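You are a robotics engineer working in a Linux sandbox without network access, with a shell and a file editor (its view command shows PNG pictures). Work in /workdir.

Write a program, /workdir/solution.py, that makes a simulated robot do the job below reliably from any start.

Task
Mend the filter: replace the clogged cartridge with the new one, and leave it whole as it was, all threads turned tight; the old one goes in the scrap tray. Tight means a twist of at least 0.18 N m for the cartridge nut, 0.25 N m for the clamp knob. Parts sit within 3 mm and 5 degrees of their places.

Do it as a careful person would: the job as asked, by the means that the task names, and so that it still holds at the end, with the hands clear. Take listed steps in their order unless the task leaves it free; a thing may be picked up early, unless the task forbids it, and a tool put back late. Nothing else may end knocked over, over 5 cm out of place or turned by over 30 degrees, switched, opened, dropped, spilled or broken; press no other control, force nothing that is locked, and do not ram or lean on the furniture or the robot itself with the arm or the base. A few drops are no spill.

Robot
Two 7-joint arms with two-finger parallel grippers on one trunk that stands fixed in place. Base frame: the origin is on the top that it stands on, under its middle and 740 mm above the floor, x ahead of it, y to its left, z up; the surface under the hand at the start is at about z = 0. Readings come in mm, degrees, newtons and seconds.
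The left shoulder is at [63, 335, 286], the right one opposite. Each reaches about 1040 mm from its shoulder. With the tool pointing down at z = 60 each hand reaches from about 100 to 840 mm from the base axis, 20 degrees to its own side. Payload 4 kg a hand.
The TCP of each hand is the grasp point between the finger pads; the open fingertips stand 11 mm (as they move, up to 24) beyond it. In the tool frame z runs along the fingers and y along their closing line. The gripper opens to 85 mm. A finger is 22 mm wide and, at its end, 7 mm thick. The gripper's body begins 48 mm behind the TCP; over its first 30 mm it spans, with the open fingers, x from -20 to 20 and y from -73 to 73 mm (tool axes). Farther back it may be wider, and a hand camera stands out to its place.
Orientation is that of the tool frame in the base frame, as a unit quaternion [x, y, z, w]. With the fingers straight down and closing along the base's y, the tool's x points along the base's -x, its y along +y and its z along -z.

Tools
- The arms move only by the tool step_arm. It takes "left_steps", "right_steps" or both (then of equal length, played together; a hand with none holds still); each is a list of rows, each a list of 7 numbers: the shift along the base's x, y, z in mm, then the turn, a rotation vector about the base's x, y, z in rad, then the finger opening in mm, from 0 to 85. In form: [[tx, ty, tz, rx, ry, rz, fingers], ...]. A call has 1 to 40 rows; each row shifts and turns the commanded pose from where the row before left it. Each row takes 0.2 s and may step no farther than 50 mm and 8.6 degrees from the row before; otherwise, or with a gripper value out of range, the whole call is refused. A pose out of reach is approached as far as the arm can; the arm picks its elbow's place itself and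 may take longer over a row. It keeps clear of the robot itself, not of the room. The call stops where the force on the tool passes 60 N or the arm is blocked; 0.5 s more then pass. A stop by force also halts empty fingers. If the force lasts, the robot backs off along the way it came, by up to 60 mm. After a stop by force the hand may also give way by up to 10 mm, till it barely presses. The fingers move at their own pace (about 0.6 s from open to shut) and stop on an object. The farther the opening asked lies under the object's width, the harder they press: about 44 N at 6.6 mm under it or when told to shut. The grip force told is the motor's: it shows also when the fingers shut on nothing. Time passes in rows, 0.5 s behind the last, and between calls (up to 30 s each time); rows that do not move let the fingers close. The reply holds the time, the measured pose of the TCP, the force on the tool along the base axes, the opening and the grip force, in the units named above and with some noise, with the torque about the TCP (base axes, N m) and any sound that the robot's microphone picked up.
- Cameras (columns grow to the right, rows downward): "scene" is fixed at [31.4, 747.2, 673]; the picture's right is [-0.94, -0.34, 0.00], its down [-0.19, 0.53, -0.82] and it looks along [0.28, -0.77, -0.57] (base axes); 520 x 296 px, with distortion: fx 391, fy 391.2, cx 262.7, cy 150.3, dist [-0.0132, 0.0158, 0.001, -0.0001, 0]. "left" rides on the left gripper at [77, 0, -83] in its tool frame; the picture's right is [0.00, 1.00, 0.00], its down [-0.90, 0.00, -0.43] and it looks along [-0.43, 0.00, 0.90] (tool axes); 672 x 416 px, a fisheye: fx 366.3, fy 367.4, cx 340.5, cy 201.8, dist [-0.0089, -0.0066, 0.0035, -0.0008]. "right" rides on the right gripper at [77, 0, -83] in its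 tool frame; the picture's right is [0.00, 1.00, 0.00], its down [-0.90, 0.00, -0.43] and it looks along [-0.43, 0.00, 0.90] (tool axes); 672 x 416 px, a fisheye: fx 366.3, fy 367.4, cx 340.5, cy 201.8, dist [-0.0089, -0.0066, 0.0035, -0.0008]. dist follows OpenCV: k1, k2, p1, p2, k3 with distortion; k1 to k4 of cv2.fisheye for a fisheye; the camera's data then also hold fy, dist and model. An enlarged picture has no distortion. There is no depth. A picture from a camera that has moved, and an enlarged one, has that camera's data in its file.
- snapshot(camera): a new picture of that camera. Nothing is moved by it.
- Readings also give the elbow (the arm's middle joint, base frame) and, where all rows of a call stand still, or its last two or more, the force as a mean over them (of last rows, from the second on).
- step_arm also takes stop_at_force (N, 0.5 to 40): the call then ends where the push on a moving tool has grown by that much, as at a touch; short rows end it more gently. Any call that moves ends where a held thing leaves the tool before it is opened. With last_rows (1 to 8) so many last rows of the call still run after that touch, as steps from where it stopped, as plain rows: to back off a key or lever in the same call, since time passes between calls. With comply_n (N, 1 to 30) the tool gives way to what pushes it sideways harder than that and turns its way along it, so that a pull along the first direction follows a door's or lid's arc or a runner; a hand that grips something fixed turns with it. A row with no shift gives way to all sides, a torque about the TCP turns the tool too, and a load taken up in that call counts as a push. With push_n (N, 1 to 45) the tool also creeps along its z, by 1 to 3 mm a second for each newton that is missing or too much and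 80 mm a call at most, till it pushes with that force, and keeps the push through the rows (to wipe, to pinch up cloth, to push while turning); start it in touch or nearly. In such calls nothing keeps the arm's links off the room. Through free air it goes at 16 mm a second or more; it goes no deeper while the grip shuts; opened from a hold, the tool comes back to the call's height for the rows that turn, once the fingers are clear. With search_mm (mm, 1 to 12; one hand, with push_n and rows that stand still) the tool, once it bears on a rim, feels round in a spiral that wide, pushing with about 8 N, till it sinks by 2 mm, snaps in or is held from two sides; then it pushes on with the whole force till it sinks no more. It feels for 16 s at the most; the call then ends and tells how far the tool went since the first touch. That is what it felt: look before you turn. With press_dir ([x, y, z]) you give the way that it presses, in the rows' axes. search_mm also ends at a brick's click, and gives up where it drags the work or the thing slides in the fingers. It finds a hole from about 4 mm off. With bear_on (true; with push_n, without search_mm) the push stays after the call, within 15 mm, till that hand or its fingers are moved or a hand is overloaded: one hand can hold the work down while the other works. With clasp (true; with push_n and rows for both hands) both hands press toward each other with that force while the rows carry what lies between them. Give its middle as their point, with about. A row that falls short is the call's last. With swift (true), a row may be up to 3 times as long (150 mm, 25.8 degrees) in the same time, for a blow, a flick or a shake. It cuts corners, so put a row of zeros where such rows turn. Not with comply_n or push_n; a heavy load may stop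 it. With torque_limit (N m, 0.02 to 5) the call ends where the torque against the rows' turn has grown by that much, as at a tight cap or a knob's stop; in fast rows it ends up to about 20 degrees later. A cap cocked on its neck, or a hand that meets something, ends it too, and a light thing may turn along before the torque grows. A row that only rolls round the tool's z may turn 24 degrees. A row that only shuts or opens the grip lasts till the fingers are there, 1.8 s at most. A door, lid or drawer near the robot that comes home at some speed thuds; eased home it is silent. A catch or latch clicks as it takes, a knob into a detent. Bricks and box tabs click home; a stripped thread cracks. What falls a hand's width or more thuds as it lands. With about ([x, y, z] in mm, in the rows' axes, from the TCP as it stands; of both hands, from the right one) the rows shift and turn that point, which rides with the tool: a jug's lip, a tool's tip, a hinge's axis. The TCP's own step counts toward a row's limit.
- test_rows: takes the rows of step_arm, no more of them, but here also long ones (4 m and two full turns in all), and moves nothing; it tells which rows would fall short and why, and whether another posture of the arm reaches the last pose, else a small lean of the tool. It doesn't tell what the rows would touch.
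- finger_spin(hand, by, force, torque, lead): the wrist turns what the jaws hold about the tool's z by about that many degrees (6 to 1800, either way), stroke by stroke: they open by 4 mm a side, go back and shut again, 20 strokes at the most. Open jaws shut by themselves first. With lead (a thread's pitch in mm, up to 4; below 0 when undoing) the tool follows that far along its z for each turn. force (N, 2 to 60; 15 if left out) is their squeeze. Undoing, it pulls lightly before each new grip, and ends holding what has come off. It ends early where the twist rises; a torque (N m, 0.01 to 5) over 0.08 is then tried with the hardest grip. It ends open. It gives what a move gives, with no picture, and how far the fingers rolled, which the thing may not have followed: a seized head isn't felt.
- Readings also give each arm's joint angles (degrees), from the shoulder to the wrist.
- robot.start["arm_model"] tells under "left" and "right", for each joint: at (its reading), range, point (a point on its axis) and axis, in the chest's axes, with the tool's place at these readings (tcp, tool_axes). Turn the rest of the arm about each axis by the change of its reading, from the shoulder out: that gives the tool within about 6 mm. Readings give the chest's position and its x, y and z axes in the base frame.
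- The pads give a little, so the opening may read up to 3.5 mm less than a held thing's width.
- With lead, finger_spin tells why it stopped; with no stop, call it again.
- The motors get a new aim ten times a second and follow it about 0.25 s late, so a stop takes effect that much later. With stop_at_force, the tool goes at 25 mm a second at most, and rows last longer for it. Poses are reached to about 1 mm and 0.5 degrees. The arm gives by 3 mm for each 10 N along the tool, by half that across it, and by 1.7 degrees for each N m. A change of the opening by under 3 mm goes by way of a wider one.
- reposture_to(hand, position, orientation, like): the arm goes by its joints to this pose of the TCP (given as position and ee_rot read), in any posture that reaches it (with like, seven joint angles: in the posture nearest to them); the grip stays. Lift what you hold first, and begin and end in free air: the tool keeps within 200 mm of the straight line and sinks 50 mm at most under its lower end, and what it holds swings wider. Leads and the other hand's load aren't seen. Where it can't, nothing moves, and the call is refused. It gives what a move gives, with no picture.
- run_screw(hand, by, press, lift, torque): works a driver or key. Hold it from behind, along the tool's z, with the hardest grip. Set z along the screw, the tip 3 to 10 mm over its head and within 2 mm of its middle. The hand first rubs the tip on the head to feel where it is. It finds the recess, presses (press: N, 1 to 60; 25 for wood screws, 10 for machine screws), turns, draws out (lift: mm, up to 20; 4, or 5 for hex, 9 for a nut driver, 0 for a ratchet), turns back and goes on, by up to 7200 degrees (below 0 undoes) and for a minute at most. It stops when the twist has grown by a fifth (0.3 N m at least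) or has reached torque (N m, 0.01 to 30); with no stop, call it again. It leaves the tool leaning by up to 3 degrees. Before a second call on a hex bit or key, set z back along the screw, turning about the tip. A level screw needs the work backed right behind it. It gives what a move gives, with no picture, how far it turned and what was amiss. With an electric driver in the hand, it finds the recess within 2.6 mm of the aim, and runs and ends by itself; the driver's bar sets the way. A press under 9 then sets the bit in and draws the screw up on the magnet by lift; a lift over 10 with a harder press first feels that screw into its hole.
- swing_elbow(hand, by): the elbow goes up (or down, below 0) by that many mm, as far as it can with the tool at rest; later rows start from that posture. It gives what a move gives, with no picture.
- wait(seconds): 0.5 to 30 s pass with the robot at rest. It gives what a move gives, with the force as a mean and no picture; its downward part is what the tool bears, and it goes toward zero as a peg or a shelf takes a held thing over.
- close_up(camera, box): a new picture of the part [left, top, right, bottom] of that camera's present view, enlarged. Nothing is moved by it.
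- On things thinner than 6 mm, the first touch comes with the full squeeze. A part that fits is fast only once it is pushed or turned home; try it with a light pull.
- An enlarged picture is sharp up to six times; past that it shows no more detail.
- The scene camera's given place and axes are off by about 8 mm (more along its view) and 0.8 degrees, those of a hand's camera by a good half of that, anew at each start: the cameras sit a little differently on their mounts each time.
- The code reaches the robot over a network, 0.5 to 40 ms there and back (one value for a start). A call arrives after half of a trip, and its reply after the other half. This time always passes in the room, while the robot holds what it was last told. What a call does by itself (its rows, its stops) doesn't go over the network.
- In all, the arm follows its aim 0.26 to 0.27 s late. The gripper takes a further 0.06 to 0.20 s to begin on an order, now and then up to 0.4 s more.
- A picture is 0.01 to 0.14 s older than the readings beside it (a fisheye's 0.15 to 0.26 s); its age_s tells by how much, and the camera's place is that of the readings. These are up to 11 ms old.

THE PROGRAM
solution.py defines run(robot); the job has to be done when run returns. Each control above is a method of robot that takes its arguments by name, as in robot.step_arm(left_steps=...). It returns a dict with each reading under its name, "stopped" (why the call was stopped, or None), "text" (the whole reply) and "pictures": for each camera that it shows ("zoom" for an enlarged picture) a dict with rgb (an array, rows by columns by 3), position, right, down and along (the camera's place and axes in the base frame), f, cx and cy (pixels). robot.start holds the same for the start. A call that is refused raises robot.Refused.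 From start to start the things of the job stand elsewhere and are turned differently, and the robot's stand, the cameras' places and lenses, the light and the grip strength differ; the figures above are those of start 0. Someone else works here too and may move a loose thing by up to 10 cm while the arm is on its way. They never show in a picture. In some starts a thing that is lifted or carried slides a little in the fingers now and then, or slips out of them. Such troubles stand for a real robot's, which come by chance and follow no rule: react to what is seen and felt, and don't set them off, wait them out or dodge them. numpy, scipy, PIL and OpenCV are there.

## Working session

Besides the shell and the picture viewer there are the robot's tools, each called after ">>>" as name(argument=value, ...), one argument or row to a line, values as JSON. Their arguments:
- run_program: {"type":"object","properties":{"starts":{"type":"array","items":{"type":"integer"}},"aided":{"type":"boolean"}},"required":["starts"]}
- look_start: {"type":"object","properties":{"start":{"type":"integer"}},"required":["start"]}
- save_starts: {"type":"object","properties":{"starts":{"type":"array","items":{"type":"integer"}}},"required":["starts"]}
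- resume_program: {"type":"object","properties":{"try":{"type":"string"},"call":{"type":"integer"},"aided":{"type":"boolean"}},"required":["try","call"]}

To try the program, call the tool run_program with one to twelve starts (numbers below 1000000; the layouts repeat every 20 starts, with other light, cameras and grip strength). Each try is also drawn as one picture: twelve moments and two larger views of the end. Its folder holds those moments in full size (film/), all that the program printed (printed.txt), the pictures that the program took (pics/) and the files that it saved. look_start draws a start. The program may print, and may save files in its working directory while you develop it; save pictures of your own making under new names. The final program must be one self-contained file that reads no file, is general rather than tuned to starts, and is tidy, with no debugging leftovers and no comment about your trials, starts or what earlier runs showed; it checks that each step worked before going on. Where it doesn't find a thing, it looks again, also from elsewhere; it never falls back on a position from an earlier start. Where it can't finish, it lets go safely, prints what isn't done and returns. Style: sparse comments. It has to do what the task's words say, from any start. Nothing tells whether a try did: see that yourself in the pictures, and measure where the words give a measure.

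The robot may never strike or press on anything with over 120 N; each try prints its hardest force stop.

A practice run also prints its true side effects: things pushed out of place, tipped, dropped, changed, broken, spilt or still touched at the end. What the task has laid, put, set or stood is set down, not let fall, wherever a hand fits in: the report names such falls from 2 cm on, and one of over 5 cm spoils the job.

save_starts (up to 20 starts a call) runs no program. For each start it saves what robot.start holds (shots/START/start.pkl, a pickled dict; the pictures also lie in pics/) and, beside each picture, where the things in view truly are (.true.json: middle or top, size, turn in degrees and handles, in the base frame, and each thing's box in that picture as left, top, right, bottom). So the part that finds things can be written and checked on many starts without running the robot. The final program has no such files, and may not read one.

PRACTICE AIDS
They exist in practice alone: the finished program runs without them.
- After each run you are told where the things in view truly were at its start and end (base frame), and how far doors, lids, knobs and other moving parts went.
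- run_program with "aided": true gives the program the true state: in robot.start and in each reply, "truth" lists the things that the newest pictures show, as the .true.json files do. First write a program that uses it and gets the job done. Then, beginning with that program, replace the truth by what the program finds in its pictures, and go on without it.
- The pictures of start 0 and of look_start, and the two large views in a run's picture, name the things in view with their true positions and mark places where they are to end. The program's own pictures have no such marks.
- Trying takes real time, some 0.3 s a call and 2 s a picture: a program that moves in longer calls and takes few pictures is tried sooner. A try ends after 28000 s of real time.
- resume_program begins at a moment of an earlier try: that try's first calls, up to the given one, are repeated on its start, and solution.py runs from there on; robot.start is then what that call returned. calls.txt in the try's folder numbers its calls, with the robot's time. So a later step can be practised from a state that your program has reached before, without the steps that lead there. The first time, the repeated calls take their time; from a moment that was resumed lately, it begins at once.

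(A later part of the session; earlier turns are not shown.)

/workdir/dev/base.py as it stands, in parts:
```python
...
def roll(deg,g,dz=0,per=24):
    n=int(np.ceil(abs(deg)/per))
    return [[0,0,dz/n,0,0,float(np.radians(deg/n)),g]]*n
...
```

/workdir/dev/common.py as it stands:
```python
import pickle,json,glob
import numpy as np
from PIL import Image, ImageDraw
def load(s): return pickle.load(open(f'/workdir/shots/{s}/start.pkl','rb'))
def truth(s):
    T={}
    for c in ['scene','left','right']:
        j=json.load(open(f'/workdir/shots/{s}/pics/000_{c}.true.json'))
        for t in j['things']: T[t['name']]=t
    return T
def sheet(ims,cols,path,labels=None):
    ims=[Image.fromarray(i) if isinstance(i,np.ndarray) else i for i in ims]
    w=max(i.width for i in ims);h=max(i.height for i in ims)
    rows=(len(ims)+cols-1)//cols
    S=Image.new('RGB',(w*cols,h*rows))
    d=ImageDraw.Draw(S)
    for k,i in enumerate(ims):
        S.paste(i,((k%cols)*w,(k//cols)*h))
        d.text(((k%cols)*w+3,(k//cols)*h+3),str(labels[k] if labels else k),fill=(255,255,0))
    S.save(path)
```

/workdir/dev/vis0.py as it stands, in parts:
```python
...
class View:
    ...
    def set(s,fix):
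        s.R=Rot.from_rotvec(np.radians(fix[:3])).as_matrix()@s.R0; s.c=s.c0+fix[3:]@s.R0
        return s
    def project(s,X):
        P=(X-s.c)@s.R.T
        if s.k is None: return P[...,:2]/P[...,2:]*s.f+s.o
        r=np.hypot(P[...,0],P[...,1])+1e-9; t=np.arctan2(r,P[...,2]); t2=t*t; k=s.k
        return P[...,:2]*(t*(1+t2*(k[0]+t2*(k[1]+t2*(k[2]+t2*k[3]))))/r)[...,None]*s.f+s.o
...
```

View /workdir/view/a.png

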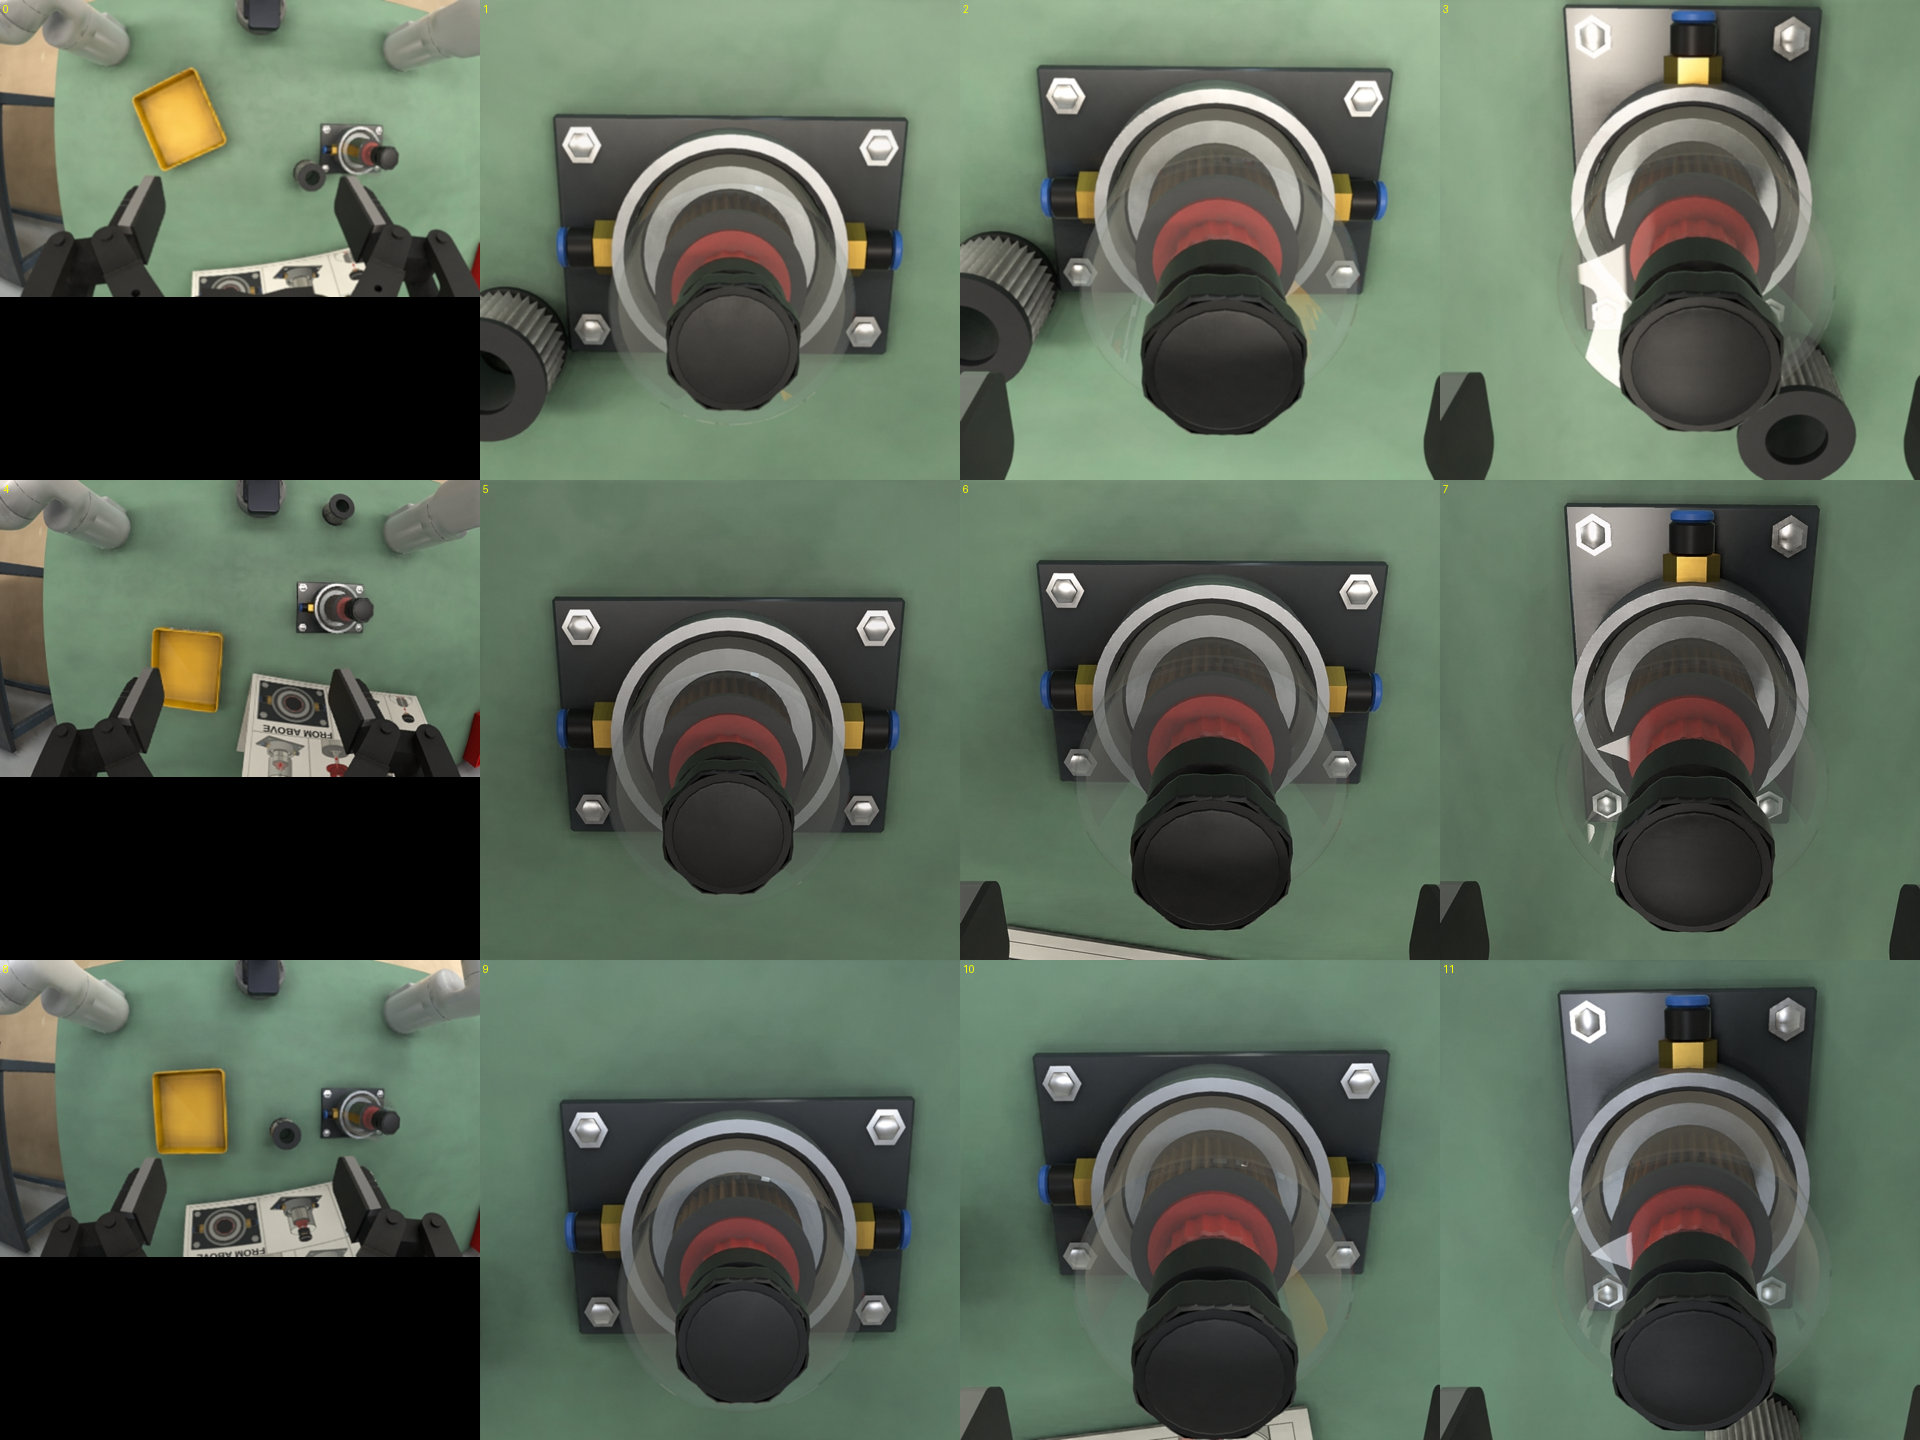

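```bash
cd /workdir; cat > dev/fit1.py <<'E'
import sys; sys.path.insert(0,'/workdir/dev')
from common import *
from vis0 import *
from scipy.ndimage import gaussian_filter1d
def channels(v):
    L=cv2.GaussianBlur(v.log,(0,0),0.8)
    return dict(light=L.mean(2), red=L[...,0]-L[...,1], green=L[...,1]-(L[...,0]+L[...,2])/2)
def hidden(X,cam,c,solids,m=1.0):
    h=np.zeros(len(X),bool)
    for r,z0,z1 in solids:
        d=cam-X
        t0=np.clip((z0-X[:,2])/d[:,2],0,1); t1=np.clip((z1-X[:,2])/d[:,2],0,1)
        p=X[:,:2]-c; dd=d[:,:2]
        t=np.clip(-(p*dd).sum(1)/(dd*dd).sum(1),t0,t1)
        h|=(np.hypot(*(p+dd*t[:,None]).T)<r+m)&(t1>t0+1e-3)
    return h
SOL=[(27,34,89),(21,89,92),(15,92,107),(18,120,143),(20,143,158)]
N=120
A=np.arange(N)*2*np.pi/N; U=np.c_[np.cos(A),np.sin(A),np.zeros(N)]
def pts(c,r,z): return np.r_[c,z]+r*U
def measure(v,c,edges,reach):
    out=[]
    for k,(r,z,ch,sg) in enumerate(edges):
        X=pts(c,r,z); ok=~hidden(X,v.c,c,[s for s in SOL if s[2]>z+1],2)
        if k==2: 
            d=v.c-X; P=X+d*((40-z)/d[:,2:]); ok&=np.hypot(*(P[:,:2]-c).T)<41
        u=v.project(X); t=np.roll(u,-1,0)-np.roll(u,1,0); n=np.c_[t[:,1],-t[:,0]]; n/=np.linalg.norm(n,axis=1)[:,None]
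        n*=np.sign(((v.project(pts(c,r+1,z))-u)*n).sum(1))[:,None]
        s=np.arange(-reach-1,reach+1.01,0.5)
        P=u[:,None]+n[:,None]*s[None,:,None]
        h,w=v.rgb.shape[:2]; ok&=((P>1)&(P<[w-2,h-2])).all((1,2))
        I=map_coordinates(v.ch[ch],[P[...,1],P[...,0]],order=1,mode='nearest')
        g=-sg*(I[:,2:]-I[:,:-2]); j=np.clip(g.argmax(1),1,g.shape[1]-2); i=np.arange(N)
        a,b,cc=g[i,j-1],g[i,j],g[i,j+1]; ok&=(b>0.04)&(b>=a)&(b>=cc)
        off=s[j+1]+0.5*0.5*(a-cc)/np.minimum(a-2*b+cc,-1e-6)
        out.append((ok,u+n*off[:,None],n))
    return out
def resid(v,c,edges,M):
    return np.concatenate([(((v.project(pts(c,r,z))-u)*n).sum(1))[ok] for (r,z,_,_),(ok,u,n) in zip(edges,M)])
def shift(v,c,edges,R=40):
    best=np.zeros((2*R+1,2*R+1)); 
    for k,(r,z,ch,sg) in enumerate(edges):
        X=pts(c,r,z); ok=~hidden(X,v.c,c,[s for s in SOL if s[2]>z+1],2)
        u=v.project(X); n=v.project(pts(c,r+1,z))-u; n/=np.linalg.norm(n,axis=1)[:,None]
        I=cv2.GaussianBlur(v.ch[ch],(0,0),2.5); gy,gx=np.gradient(I); 
        gx=np.pad(gx,300); gy=np.pad(gy,300)
        for (x,y),m in zip(np.round(u[ok]).astype(int)+300,n[ok]):
            if R<x<gx.shape[1]-R-1 and R<y<gx.shape[0]-R-1:
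                best+=np.clip(-sg*(gx[y-R:y+R+1,x-R:x+R+1]*m[0]+gy[y-R:y+R+1,x-R:x+R+1]*m[1]),-.04,.04)
    j=np.unravel_index(best.argmax(),best.shape); return np.array([j[1]-R,j[0]-R])
if __name__=='__main__':
    edges=[[47.5,40,'light',1],[42.5,40,'light',-1],[35,34,'light',1],[21,92,'red',1]]
    S=[1,2,3,7,8,11,12,16,17,19,5,9]; data={}
    for s in S:
        D=pickle.load(open(f'runs/010_start{s}/data.pkl','rb'))
        V=[View(d['pic']) for d in D[2:7]]
        for v in V: v.ch=channels(v)
        c=np.array([t for t in D[3]['truth'] if t['name']=='filter cover'][0]['centre'][:2],float)
        sh=[shift(v,c,edges) for v in V]
        tgt=[v.project(np.r_[c,50])+d for v,d in zip(V,sh)]
        f=least_squares(lambda f:np.r_[np.concatenate([v.set(f).project(np.r_[c,50])-t for v,t in zip(V,tgt)])/2,f[:3]/.4,f[3:]/3],np.zeros(6)).x
        data[s]=dict(V=V,c=c,f=f,c0=c.copy())
    for it,reach in enumerate([9,7,5,4,3,3]):
        for s,d in data.items():
            d['M']=[measure(v.set(d['f']),d['c'],edges,reach) for v in d['V']]
        def unpack(x):
            E=[[x[2*k],x[2*k+1],*e[2:]] for k,e in enumerate(edges)]; return E,x[2*len(edges):].reshape(-1,8)
        def fun(x):
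            E,P=unpack(x); R=[]
            for d,p in zip(data.values(),P):
                R+= [resid(v.set(p[:6]),p[6:],E,M) for v,M in zip(d['V'],d['M'])]+[p[:3]/.4,p[3:6]/3]
            return np.concatenate(R)
        x0=np.r_[np.ravel([e[:2] for e in edges]),np.ravel([np.r_[d['f'],d['c']] for d in data.values()])]
        r=least_squares(fun,x0,loss='cauchy',f_scale=1.0,max_nfev=6); edges,P=unpack(r.x)
        for d,p in zip(data.values(),P): d['f']=p[:6]; d['c']=p[6:]
        print(np.round([e[:2] for e in edges],2).tolist(),np.median(np.abs(r.fun)),len(r.fun))
    for s,d in data.items(): print(s,np.round(d['f'],2),np.round(d['c']-d['c0'],2))
    pickle.dump({s:(d['f'],d['c']) for s,d in data.items()},open('dev/cal010.pkl','wb'))
    ims=[]
    for s in (1,7):
        d=data[s]
        for v,M in list(zip(d['V'],d['M']))[:3]:
            im=v.rgb.copy(); v.set(d['f'])
            for e,(ok,u,n) in zip(edges,M):
                for p in v.project(pts(d['c'],*e[:2]))[ok]: cv2.circle(im,tuple(np.round(p).astype(int)),1,(255,0,255),-1)
            for r_,z in [(20,158),(15,158),(18,136),(27,89),(27,34),(40,34)]:
                for p in v.project(pts(d['c'],r_,z))[::2]: cv2.circle(im,tuple(np.round(p).astype(int)),1,(0,255,255),-1)
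            ims.append(im)
    sheet(ims,3,'view/a.png')
E
time python dev/fit1.py
```

```text
[[48.24, 42.09], [43.31, 42.02], [35.7, 34.39], [21.1, 92.32]] 1.768903202671399 16512
[[48.28, 42.83], [43.33, 43.01], [35.68, 35.02], [21.21, 91.68]] 0.8454814874030803 16630
[[48.22, 43.06], [43.28, 43.2], [35.64, 35.11], [21.22, 91.76]] 0.6632056560321017 16436
[[48.16, 43.25], [43.22, 43.37], [35.6, 35.3], [21.2, 91.83]] 0.6241554679627908 16604
[[48.16, 43.27], [43.21, 43.4], [35.59, 35.33], [21.21, 91.82]] 0.5452179073344481 15815
[[47.91, 44.37], [43.0, 44.53], [35.42, 36.55], [21.09, 92.58]] 0.47832021087200494 15804
1 [ 0.22 -0.03 -0.04 -4.04  5.07 -5.72] [0.85 1.64]
2 [ 0.3   1.33 -2.11  2.12 -1.28 -8.8 ] [0.04 1.04]
3 [-1.68  0.64  1.03 -0.97  1.58 -4.8 ] [-0.34 -0.2 ]
7 [-0.   -1.09  2.25 -0.63  0.4   1.29] [-1.14  0.81]
8 [0.26 0.13 0.11 3.94 1.08 1.05] [-0.67  0.84]
11 [ 0.1   1.35 -2.79  1.65  5.49  8.  ] [-0.52 -1.27]
12 [-0.5  -0.07  0.21  1.43  3.71  2.37] [ 0.95 -1.54]
16 [-0.78  3.48 -4.62 11.1  -1.41  6.86] [ 0.54 -1.16]
17 [-0.31 -2.35  4.77 -5.44 -0.52 -8.59] [-0.86  0.02]
19 [-0.36 -1.89  4.66 -9.71 -1.73  4.45] [-1.2  -0.73]
5 [ 0.29  0.66 -1.58 -0.53  0.7  -3.36] [-1.11  1.57]
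9 [-0.36 -0.97  0.54 -2.59  1.76  4.29] [3.35 0.56]
real	1m12.137s
user	1m14.068s
sys	0m3.770s
```

View /workdir/view/a.png

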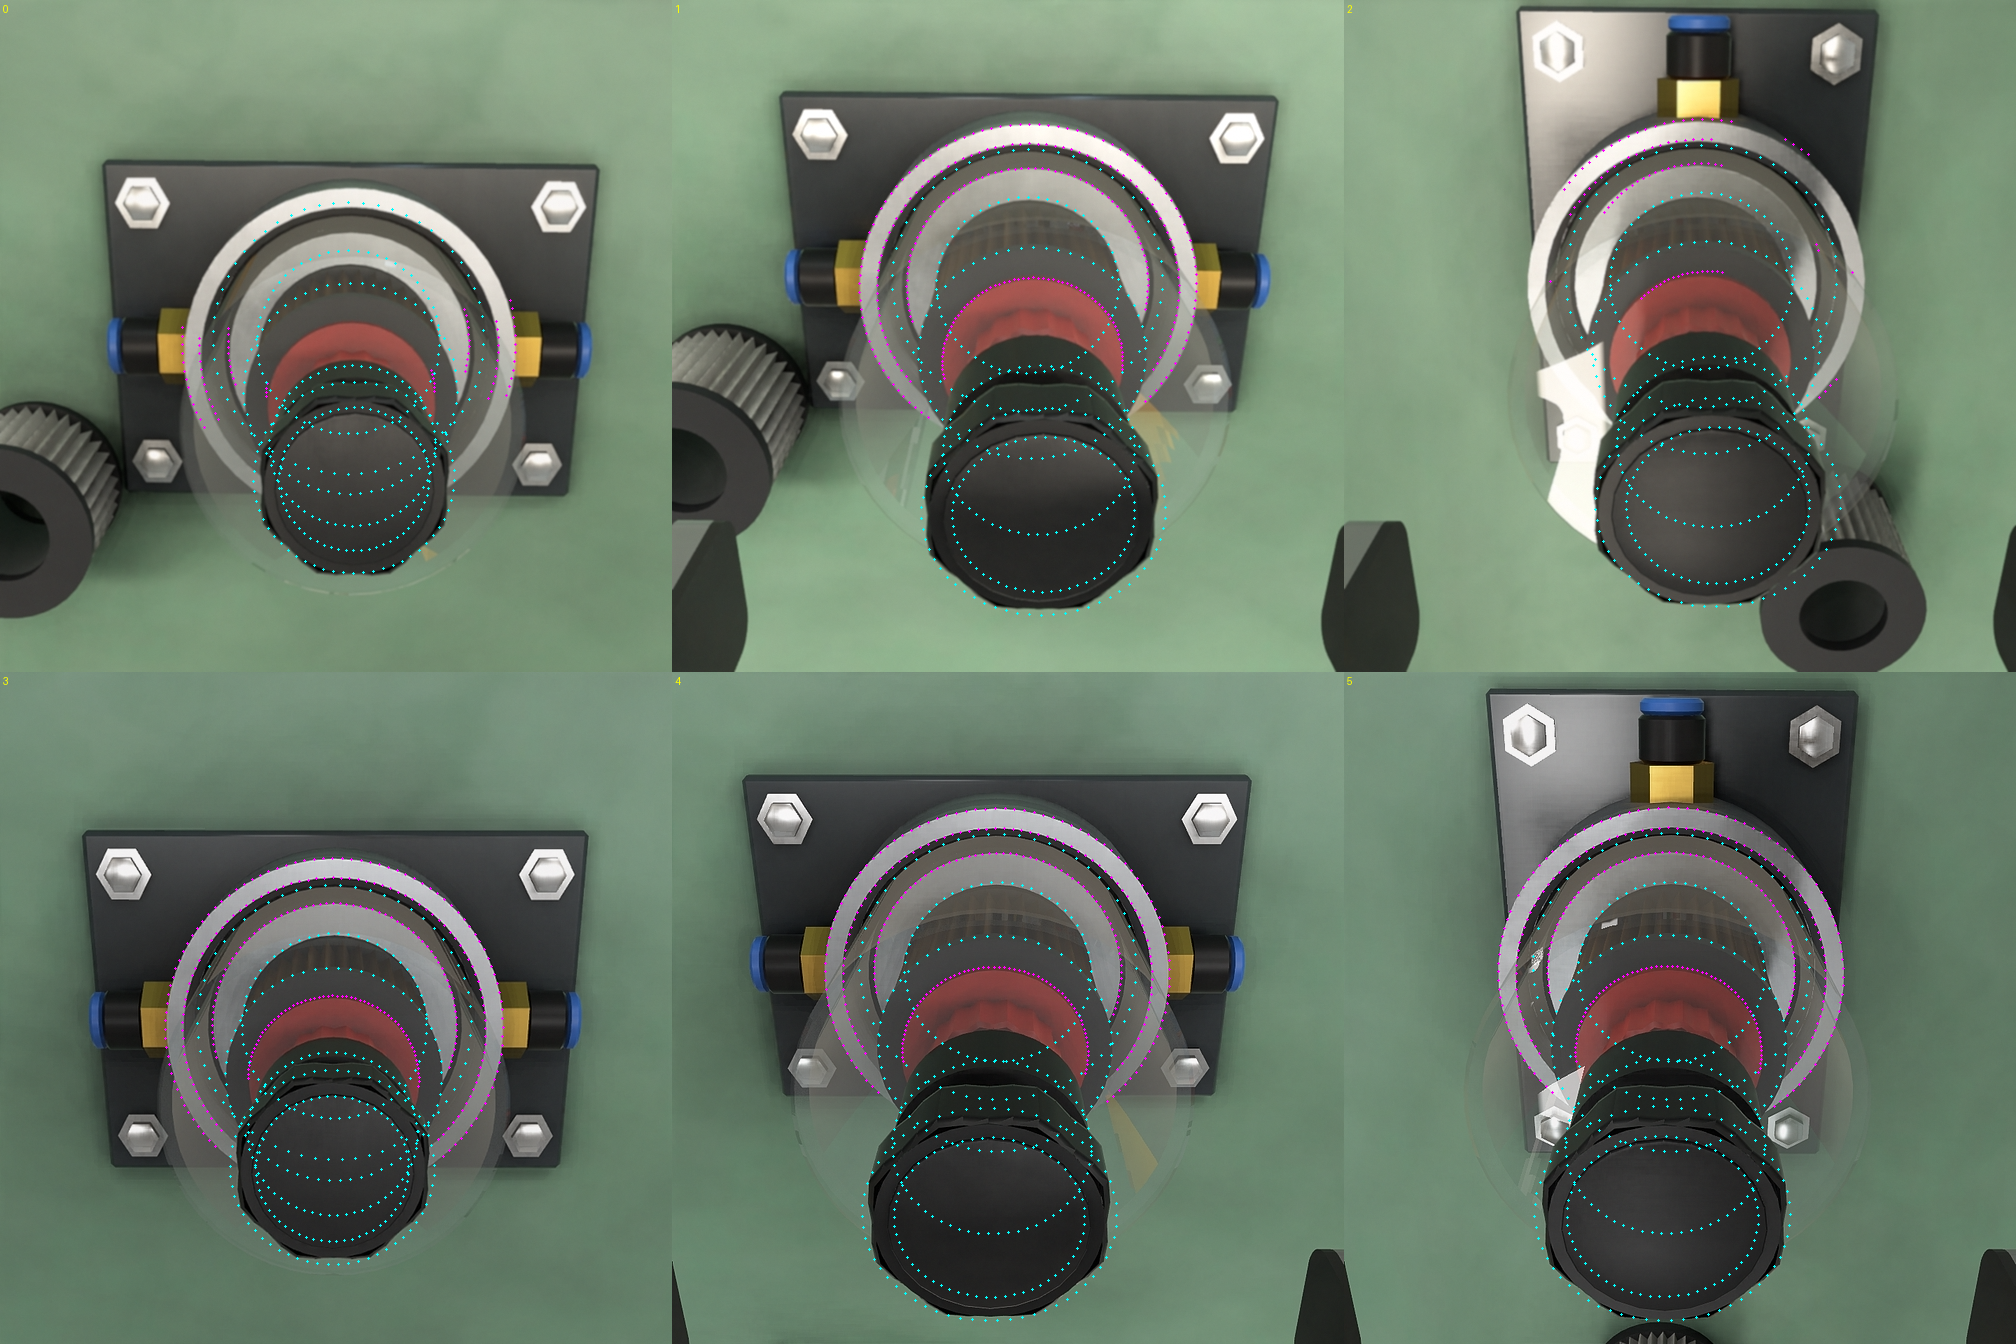

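```bash
cd /workdir; cat > dev/fit2.py <<'E'
import sys; sys.path.insert(0,'/workdir/dev')
from fit1 import *
edges=[[48,43,'light',1],[43,43,'light',-1],[35.5,35,'light',1],[21.1,92,'red',1]]
for s in [1,2,3,7,16,19]:
    D=pickle.load(open(f'runs/010_start{s}/data.pkl','rb'))
    c=np.array([t for t in D[3]['truth'] if t['name']=='filter cover'][0]['centre'][:2],float)
    print(s,c)
    for d in D[2:7]:
        v=View(d['pic']); v.ch=channels(v)
        sh=shift(v,c,edges); tgt=v.project(np.r_[c,50])+sh
        f=least_squares(lambda f:np.r_[(v.set(f).project(np.r_[c,50])-tgt),f[:3]/.4,f[3:]/3],np.zeros(6)).x
        for reach in [9,7,5,3,3]:
            M=measure(v.set(f),c,edges,reach)
            r=least_squares(lambda f:np.r_[resid(v.set(f),c,edges,M),f[:2]/.4,f[2]/.01,f[3:]/3],f,loss='cauchy'); f=r.x
        Rt=Rot.from_quat(d['q']); m=Rt.inv().apply(d['pic']['position']-np.array(d['p']))
        print('  ',sh,np.round(f,2),'med %.2f n %d'%(np.median(np.abs(r.fun)),len(r.fun)),d['p'],np.round(m,1),np.round(Rt.inv().apply(d['pic']['along']),4),np.round(Rt.inv().apply(d['pic']['right']),4),d['pic']['f'],d['pic']['cx'],d['pic']['cy'])
E
time python dev/fit2.py
```

```text
1 [285. 200.]
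   [20 -3] [-0.72  0.07  0.   -5.34  6.56 -5.87] med 0.18 n 315 [285.2, 201.8, 288.1] [ 77.2   0.7 -83.2] [-4.339e-01 -8.000e-04  9.009e-01] [-2.4e-03  1.0e+00 -3.0e-04] 1161.5 337.7 619.4
   [ 20 -15] [-0.46  0.23  0.   -4.62  6.36 -4.27] med 0.21 n 312 [284.6, 199.7, 184.6] [ 76.6   0.5 -83.4] [-0.431  -0.0011  0.9024] [-2.7e-03  1.0e+00 -2.0e-04] 843.1 337.4 413.1
   [ 11 -21] [-0.12 -0.05 -0.   -3.35  6.89 -4.07] med 0.24 n 300 [284.0, 200.1, 184.7] [ 77.6   0.1 -83.7] [-4.295e-01 -6.000e-04  9.030e-01] [-0.0035  1.     -0.001 ] 843.1 337.4 413.1
   [  8 -21] [ 0.2  -0.22 -0.   -3.14  5.5  -4.74] med 0.21 n 302 [284.3, 201.3, 184.7] [ 77.1  -0.3 -83.3] [-4.288e-01 -9.000e-04  9.033e-01] [-2.4e-03  1.0e+00 -2.0e-04] 843.1 337.4 413.1
   [  8 -20] [ 0.   -0.12 -0.   -2.9   6.82 -4.74] med 0.24 n 297 [285.1, 199.9, 290.3] [ 77.1  -0.6 -83.4] [-0.4296 -0.0015  0.903 ] [-1.8e-03  1.0e+00  7.0e-04] 1161.5 337.7 619.4
2 [235. 150.]
   [14  7] [-0.02  0.34  0.   -1.86  0.14 -8.08] med 0.16 n 318 [236.0, 150.7, 291.5] [ 76.4   0.4 -83.4] [-0.4304  0.0024  0.9026] [ 0.0015  1.     -0.0019] 1161.5 337.7 619.4
   [15 10] [-0.33  0.66  0.   -1.16  0.86 -7.99] med 0.22 n 315 [235.3, 149.9, 184.8] [ 76.4   0.3 -83.4] [-0.4316  0.0024  0.9021] [ 0.001   1.     -0.0021] 843.1 337.4 413.1
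   [15  3] [-0.2   0.42  0.   -2.13  1.87 -6.89] med 0.24 n 311 [235.0, 150.4, 185.3] [ 77.7   0.3 -83.4] [-4.298e-01  8.000e-04  9.029e-01] [ 9.e-04  1.e+00 -5.e-04] 843.1 337.4 413.1
   [ 4 11] [ 0.15  0.34  0.    0.15 -1.26 -7.87] med 0.22 n 308 [234.6, 150.3, 184.8] [ 77.4  -0.9 -83.3] [-4.311e-01 -6.000e-04  9.022e-01] [4.e-04 1.e+00 9.e-04] 843.1 337.4 413.1
   [8 6] [ 0.02  0.41  0.    0.13 -0.01 -7.83] med 0.15 n 309 [234.5, 150.6, 290.2] [ 77.2  -0.8 -83.4] [-4.309e-01  2.000e-04  9.024e-01] [ 4.e-04  1.e+00 -1.e-04] 1161.5 337.7 619.4
3 [285. 200.]
   [20 35] [-1.08  0.42  0.   -3.41 -2.29 -4.45] med 0.16 n 318 [285.5, 200.1, 289.7] [ 77.5  -1.  -83.6] [-4.321e-01  4.000e-04  9.018e-01] [1.3e-03 1.0e+00 2.0e-04] 1161.5 337.7 619.4
   [14 23] [-0.81  0.47  0.   -2.03 -2.46 -3.36] med 0.21 n 314 [284.7, 201.0, 184.5] [ 77.4  -1.  -83.9] [-4.302e-01 -1.000e-04  9.028e-01] [0.0019 1.     0.001 ] 843.1 337.4 413.1
   [ 9 24] [-0.58  0.24  0.   -1.45 -2.8  -5.04] med 0.18 n 313 [284.6, 200.0, 184.5] [ 76.   -0.5 -83.5] [-0.4317  0.0018  0.902 ] [ 4.0e-04  1.0e+00 -1.7e-03] 843.1 337.4 413.1
   [17 29] [-0.18  0.24  0.   -3.4  -5.19 -5.66] med 0.16 n 311 [283.9, 200.2, 184.3] [ 76.2   0.4 -83.7] [-0.4284  0.0013  0.9036] [ 1.3e-03  1.0e+00 -9.0e-04] 843.1 337.4 413.1
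   [24 24] [-0.27  0.63  0.   -3.05 -3.23 -6.64] med 0.15 n 312 [285.1, 200.8, 289.7] [ 76.2   0.6 -83.6] [-0.4292  0.0015  0.9033] [ 1.7e-03  1.0e+00 -8.0e-04] 1161.5 337.7 619.4
7 [285. 250.]
   [-7 -5] [-0.05 -0.03  0.    1.63  1.48  1.59] med 0.21 n 316 [284.4, 248.9, 290.5] [ 77.6   0.3 -84.1] [-0.4298  0.0012  0.903 ] [ 4.0e-04  1.0e+00 -1.2e-03] 1161.5 337.7 619.4
   [-8 -4] [-0.19 -0.17 -0.    1.47  1.87  2.4 ] med 0.30 n 312 [284.4, 250.7, 186.0] [ 77.9   0.5 -83.6] [-4.301e-01 -1.000e-04  9.028e-01] [5.e-04 1.e+00 4.e-04] 843.1 337.4 413.1
   [-14  -4] [-0.18 -0.14 -0.    3.26  1.28  2.96] med 0.30 n 311 [285.0, 250.0, 185.4] [ 77.6  -0.8 -83.9] [-4.297e-01 -4.000e-04  9.031e-01] [-5.e-04  1.e+00  1.e-04] 843.1 337.4 413.1
   [-10   5] [-0.01 -0.03  0.    2.69 -1.64  2.19] med 0.29 n 304 [284.9, 250.5, 185.1] [ 76.1  -0.2 -83.8] [-4.305e-01 -1.000e-04  9.026e-01] [9.e-04 1.e+00 6.e-04] 843.1 337.4 413.1
   [-14   2] [ 0.03 -0.11 -0.    3.1  -1.14  1.23] med 0.18 n 303 [285.2, 249.8, 290.0] [ 76.1  -0.7 -83.4] [-0.4318 -0.      0.9019] [-6.e-04  1.e+00 -2.e-04] 1161.5 337.7 619.4
16 [185. 200.]
   [ 7 23] [-1.05  0.6   0.    1.59 -1.37  6.6 ] med 0.20 n 315 [186.0, 200.4, 290.4] [ 77.6  -1.1 -83.9] [-4.312e-01  4.000e-04  9.023e-01] [-1.e-04  1.e+00 -5.e-04] 1161.5 337.7 619.4
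   [ 5 13] [-0.85  0.59  0.    1.08 -1.48  6.78] med 0.29 n 311 [185.1, 201.0, 184.4] [ 77.   -0.9 -83.6] [-0.4312 -0.0029  0.9023] [-0.0013  1.      0.0026] 843.1 337.4 413.1
   [ 4 20] [-0.87  0.46  0.    1.04 -2.88  6.15] med 0.32 n 308 [185.1, 200.0, 185.0] [ 76.   -0.4 -83.7] [-4.320e-01  1.000e-04  9.019e-01] [-7.e-04  1.e+00 -6.e-04] 843.1 337.4 413.1
   [ 8 15] [-0.29  0.54  0.    0.1  -3.71  6.11] med 0.30 n 310 [185.1, 200.2, 184.6] [ 76.7   0.5 -83.6] [-0.4296  0.0017  0.903 ] [-5.0e-04  1.0e+00 -2.1e-03] 843.1 337.4 413.1
   [16 15] [-0.43  0.77  0.   -0.03 -2.97  5.17] med 0.20 n 308 [186.7, 201.7, 290.2] [ 76.6   1.  -83.7] [-4.305e-01 -1.000e-04  9.026e-01] [-1.e-03  1.e+00 -4.e-04] 1161.5 337.7 619.4
19 [285. 200.]
   [13 11] [-0.64  0.18  0.   -2.63  0.27  4.42] med 0.20 n 316 [283.4, 200.3, 289.7] [ 77.1  -1.1 -83.5] [-4.295e-01  5.000e-04  9.031e-01] [-9.e-04  1.e+00 -1.e-03] 1161.5 337.7 619.4
   [13 11] [-0.86  0.3   0.   -2.17 -0.31  5.57] med 0.24 n 312 [283.9, 199.7, 185.2] [ 77.4  -0.9 -83.7] [-0.4296 -0.001   0.9031] [-1.1e-03  1.0e+00  5.0e-04] 843.1 337.4 413.1
   [11 16] [-0.9   0.16  0.   -2.28 -1.2   3.98] med 0.24 n 306 [284.4, 199.7, 185.0] [ 75.9  -0.2 -83.8] [-0.4301 -0.0021  0.9027] [-5.0e-04  1.0e+00  2.2e-03] 843.1 337.4 413.1
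   [15 14] [-0.54  0.18  0.   -3.44 -2.44  4.15] med 0.22 n 308 [284.2, 200.0, 184.9] [ 76.6   0.7 -83.5] [-4.321e-01  6.000e-04  9.018e-01] [-5.e-04  1.e+00 -8.e-04] 843.1 337.4 413.1
   [20 20] [-0.65  0.47  0.   -2.83 -2.08  2.78] med 0.19 n 303 [283.9, 200.5, 289.8] [ 76.4   0.9 -83.9] [-4.313e-01 -8.000e-04  9.023e-01] [-7.e-04  1.e+00  5.e-04] 1161.5 337.7 619.4
real	0m13.451s
user	0m11.950s
sys	0m1.180s
```

```bash
cd /workdir; cat > dev/seg.py <<'E'
import sys; sys.path.insert(0,'/workdir/dev')
from common import *
from vis0 import *
def maps(rgb):
    L=np.log(cv2.GaussianBlur(rgb.astype(np.float32),(0,0),1.0)+12)
    ch=np.dstack([L[...,0]-L[...,1],L[...,2]-L[...,1]]); light=L.mean(2)
    g=(ch.sum(2)<-.2)&(ch.max(2)<0.02)
    t=np.median(ch[g],0); l0=np.median(light[g])
    return ch,light-l0,t,l0
if __name__=='__main__':
    ims=[]
    for s in [1,2,3,5,7,8,9,11,12,16,17,19]:
        D=pickle.load(open(f'runs/010_start{s}/data.pkl','rb'))
        rgb=D[0]['pic']['rgb']; ch,l,t,l0=maps(rgb)
        v=View(D[0]['pic'])
        fing=ch[370:400,90:140].mean((0,1)); 
        print(s,np.round(t,2),round(float(np.exp(l0))),'finger',np.round(fing,2),np.round(l[370:400,90:140].mean(),2))
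        d=np.linalg.norm(ch-t,axis=2)
        table=(d<0.13)&(l>-.6); dark=(l<-.5); red=(ch[...,0]>.3)&(ch[...,1]>-.25); yel=(ch[...,0]>0.05)&(ch[...,1]<-.35)
        o=np.full(rgb.shape,200,np.uint8); o[table]=(0,150,0); o[dark&~table]=0; o[red]=(255,0,0); o[yel]=(255,255,0)
        ims.append(o)
    sheet(ims,3,'view/a.png')
E
python dev/seg.py
```

```text
1 [-0.17 -0.19] 155 finger [ 0.02 -0.06] -1.43
2 [-0.19 -0.18] 128 finger [ 0.02 -0.04] -1.35
3 [-0.22 -0.15] 125 finger [ 0.01 -0.04] -1.14
5 [-0.23 -0.18] 115 finger [-0.   -0.05] -1.24
7 [-0.2  -0.16] 124 finger [ 0.03 -0.03] -0.98
8 [-0.23 -0.14] 158 finger [-0.01 -0.01] -0.94
9 [-0.18 -0.2 ] 111 finger [ 0.04 -0.06] -0.64
11 [-0.14 -0.16] 149 finger [ 0.08 -0.04] -1.06
12 [-0.22 -0.04] 149 finger [0.03 0.07] -1.1
16 [-0.25 -0.09] 128 finger [-0.03  0.03] -0.89
17 [-0.22 -0.14] 127 finger [-0.    0.01] -1.17
19 [-0.21 -0.25] 113 finger [-0.02 -0.11] -0.88
```

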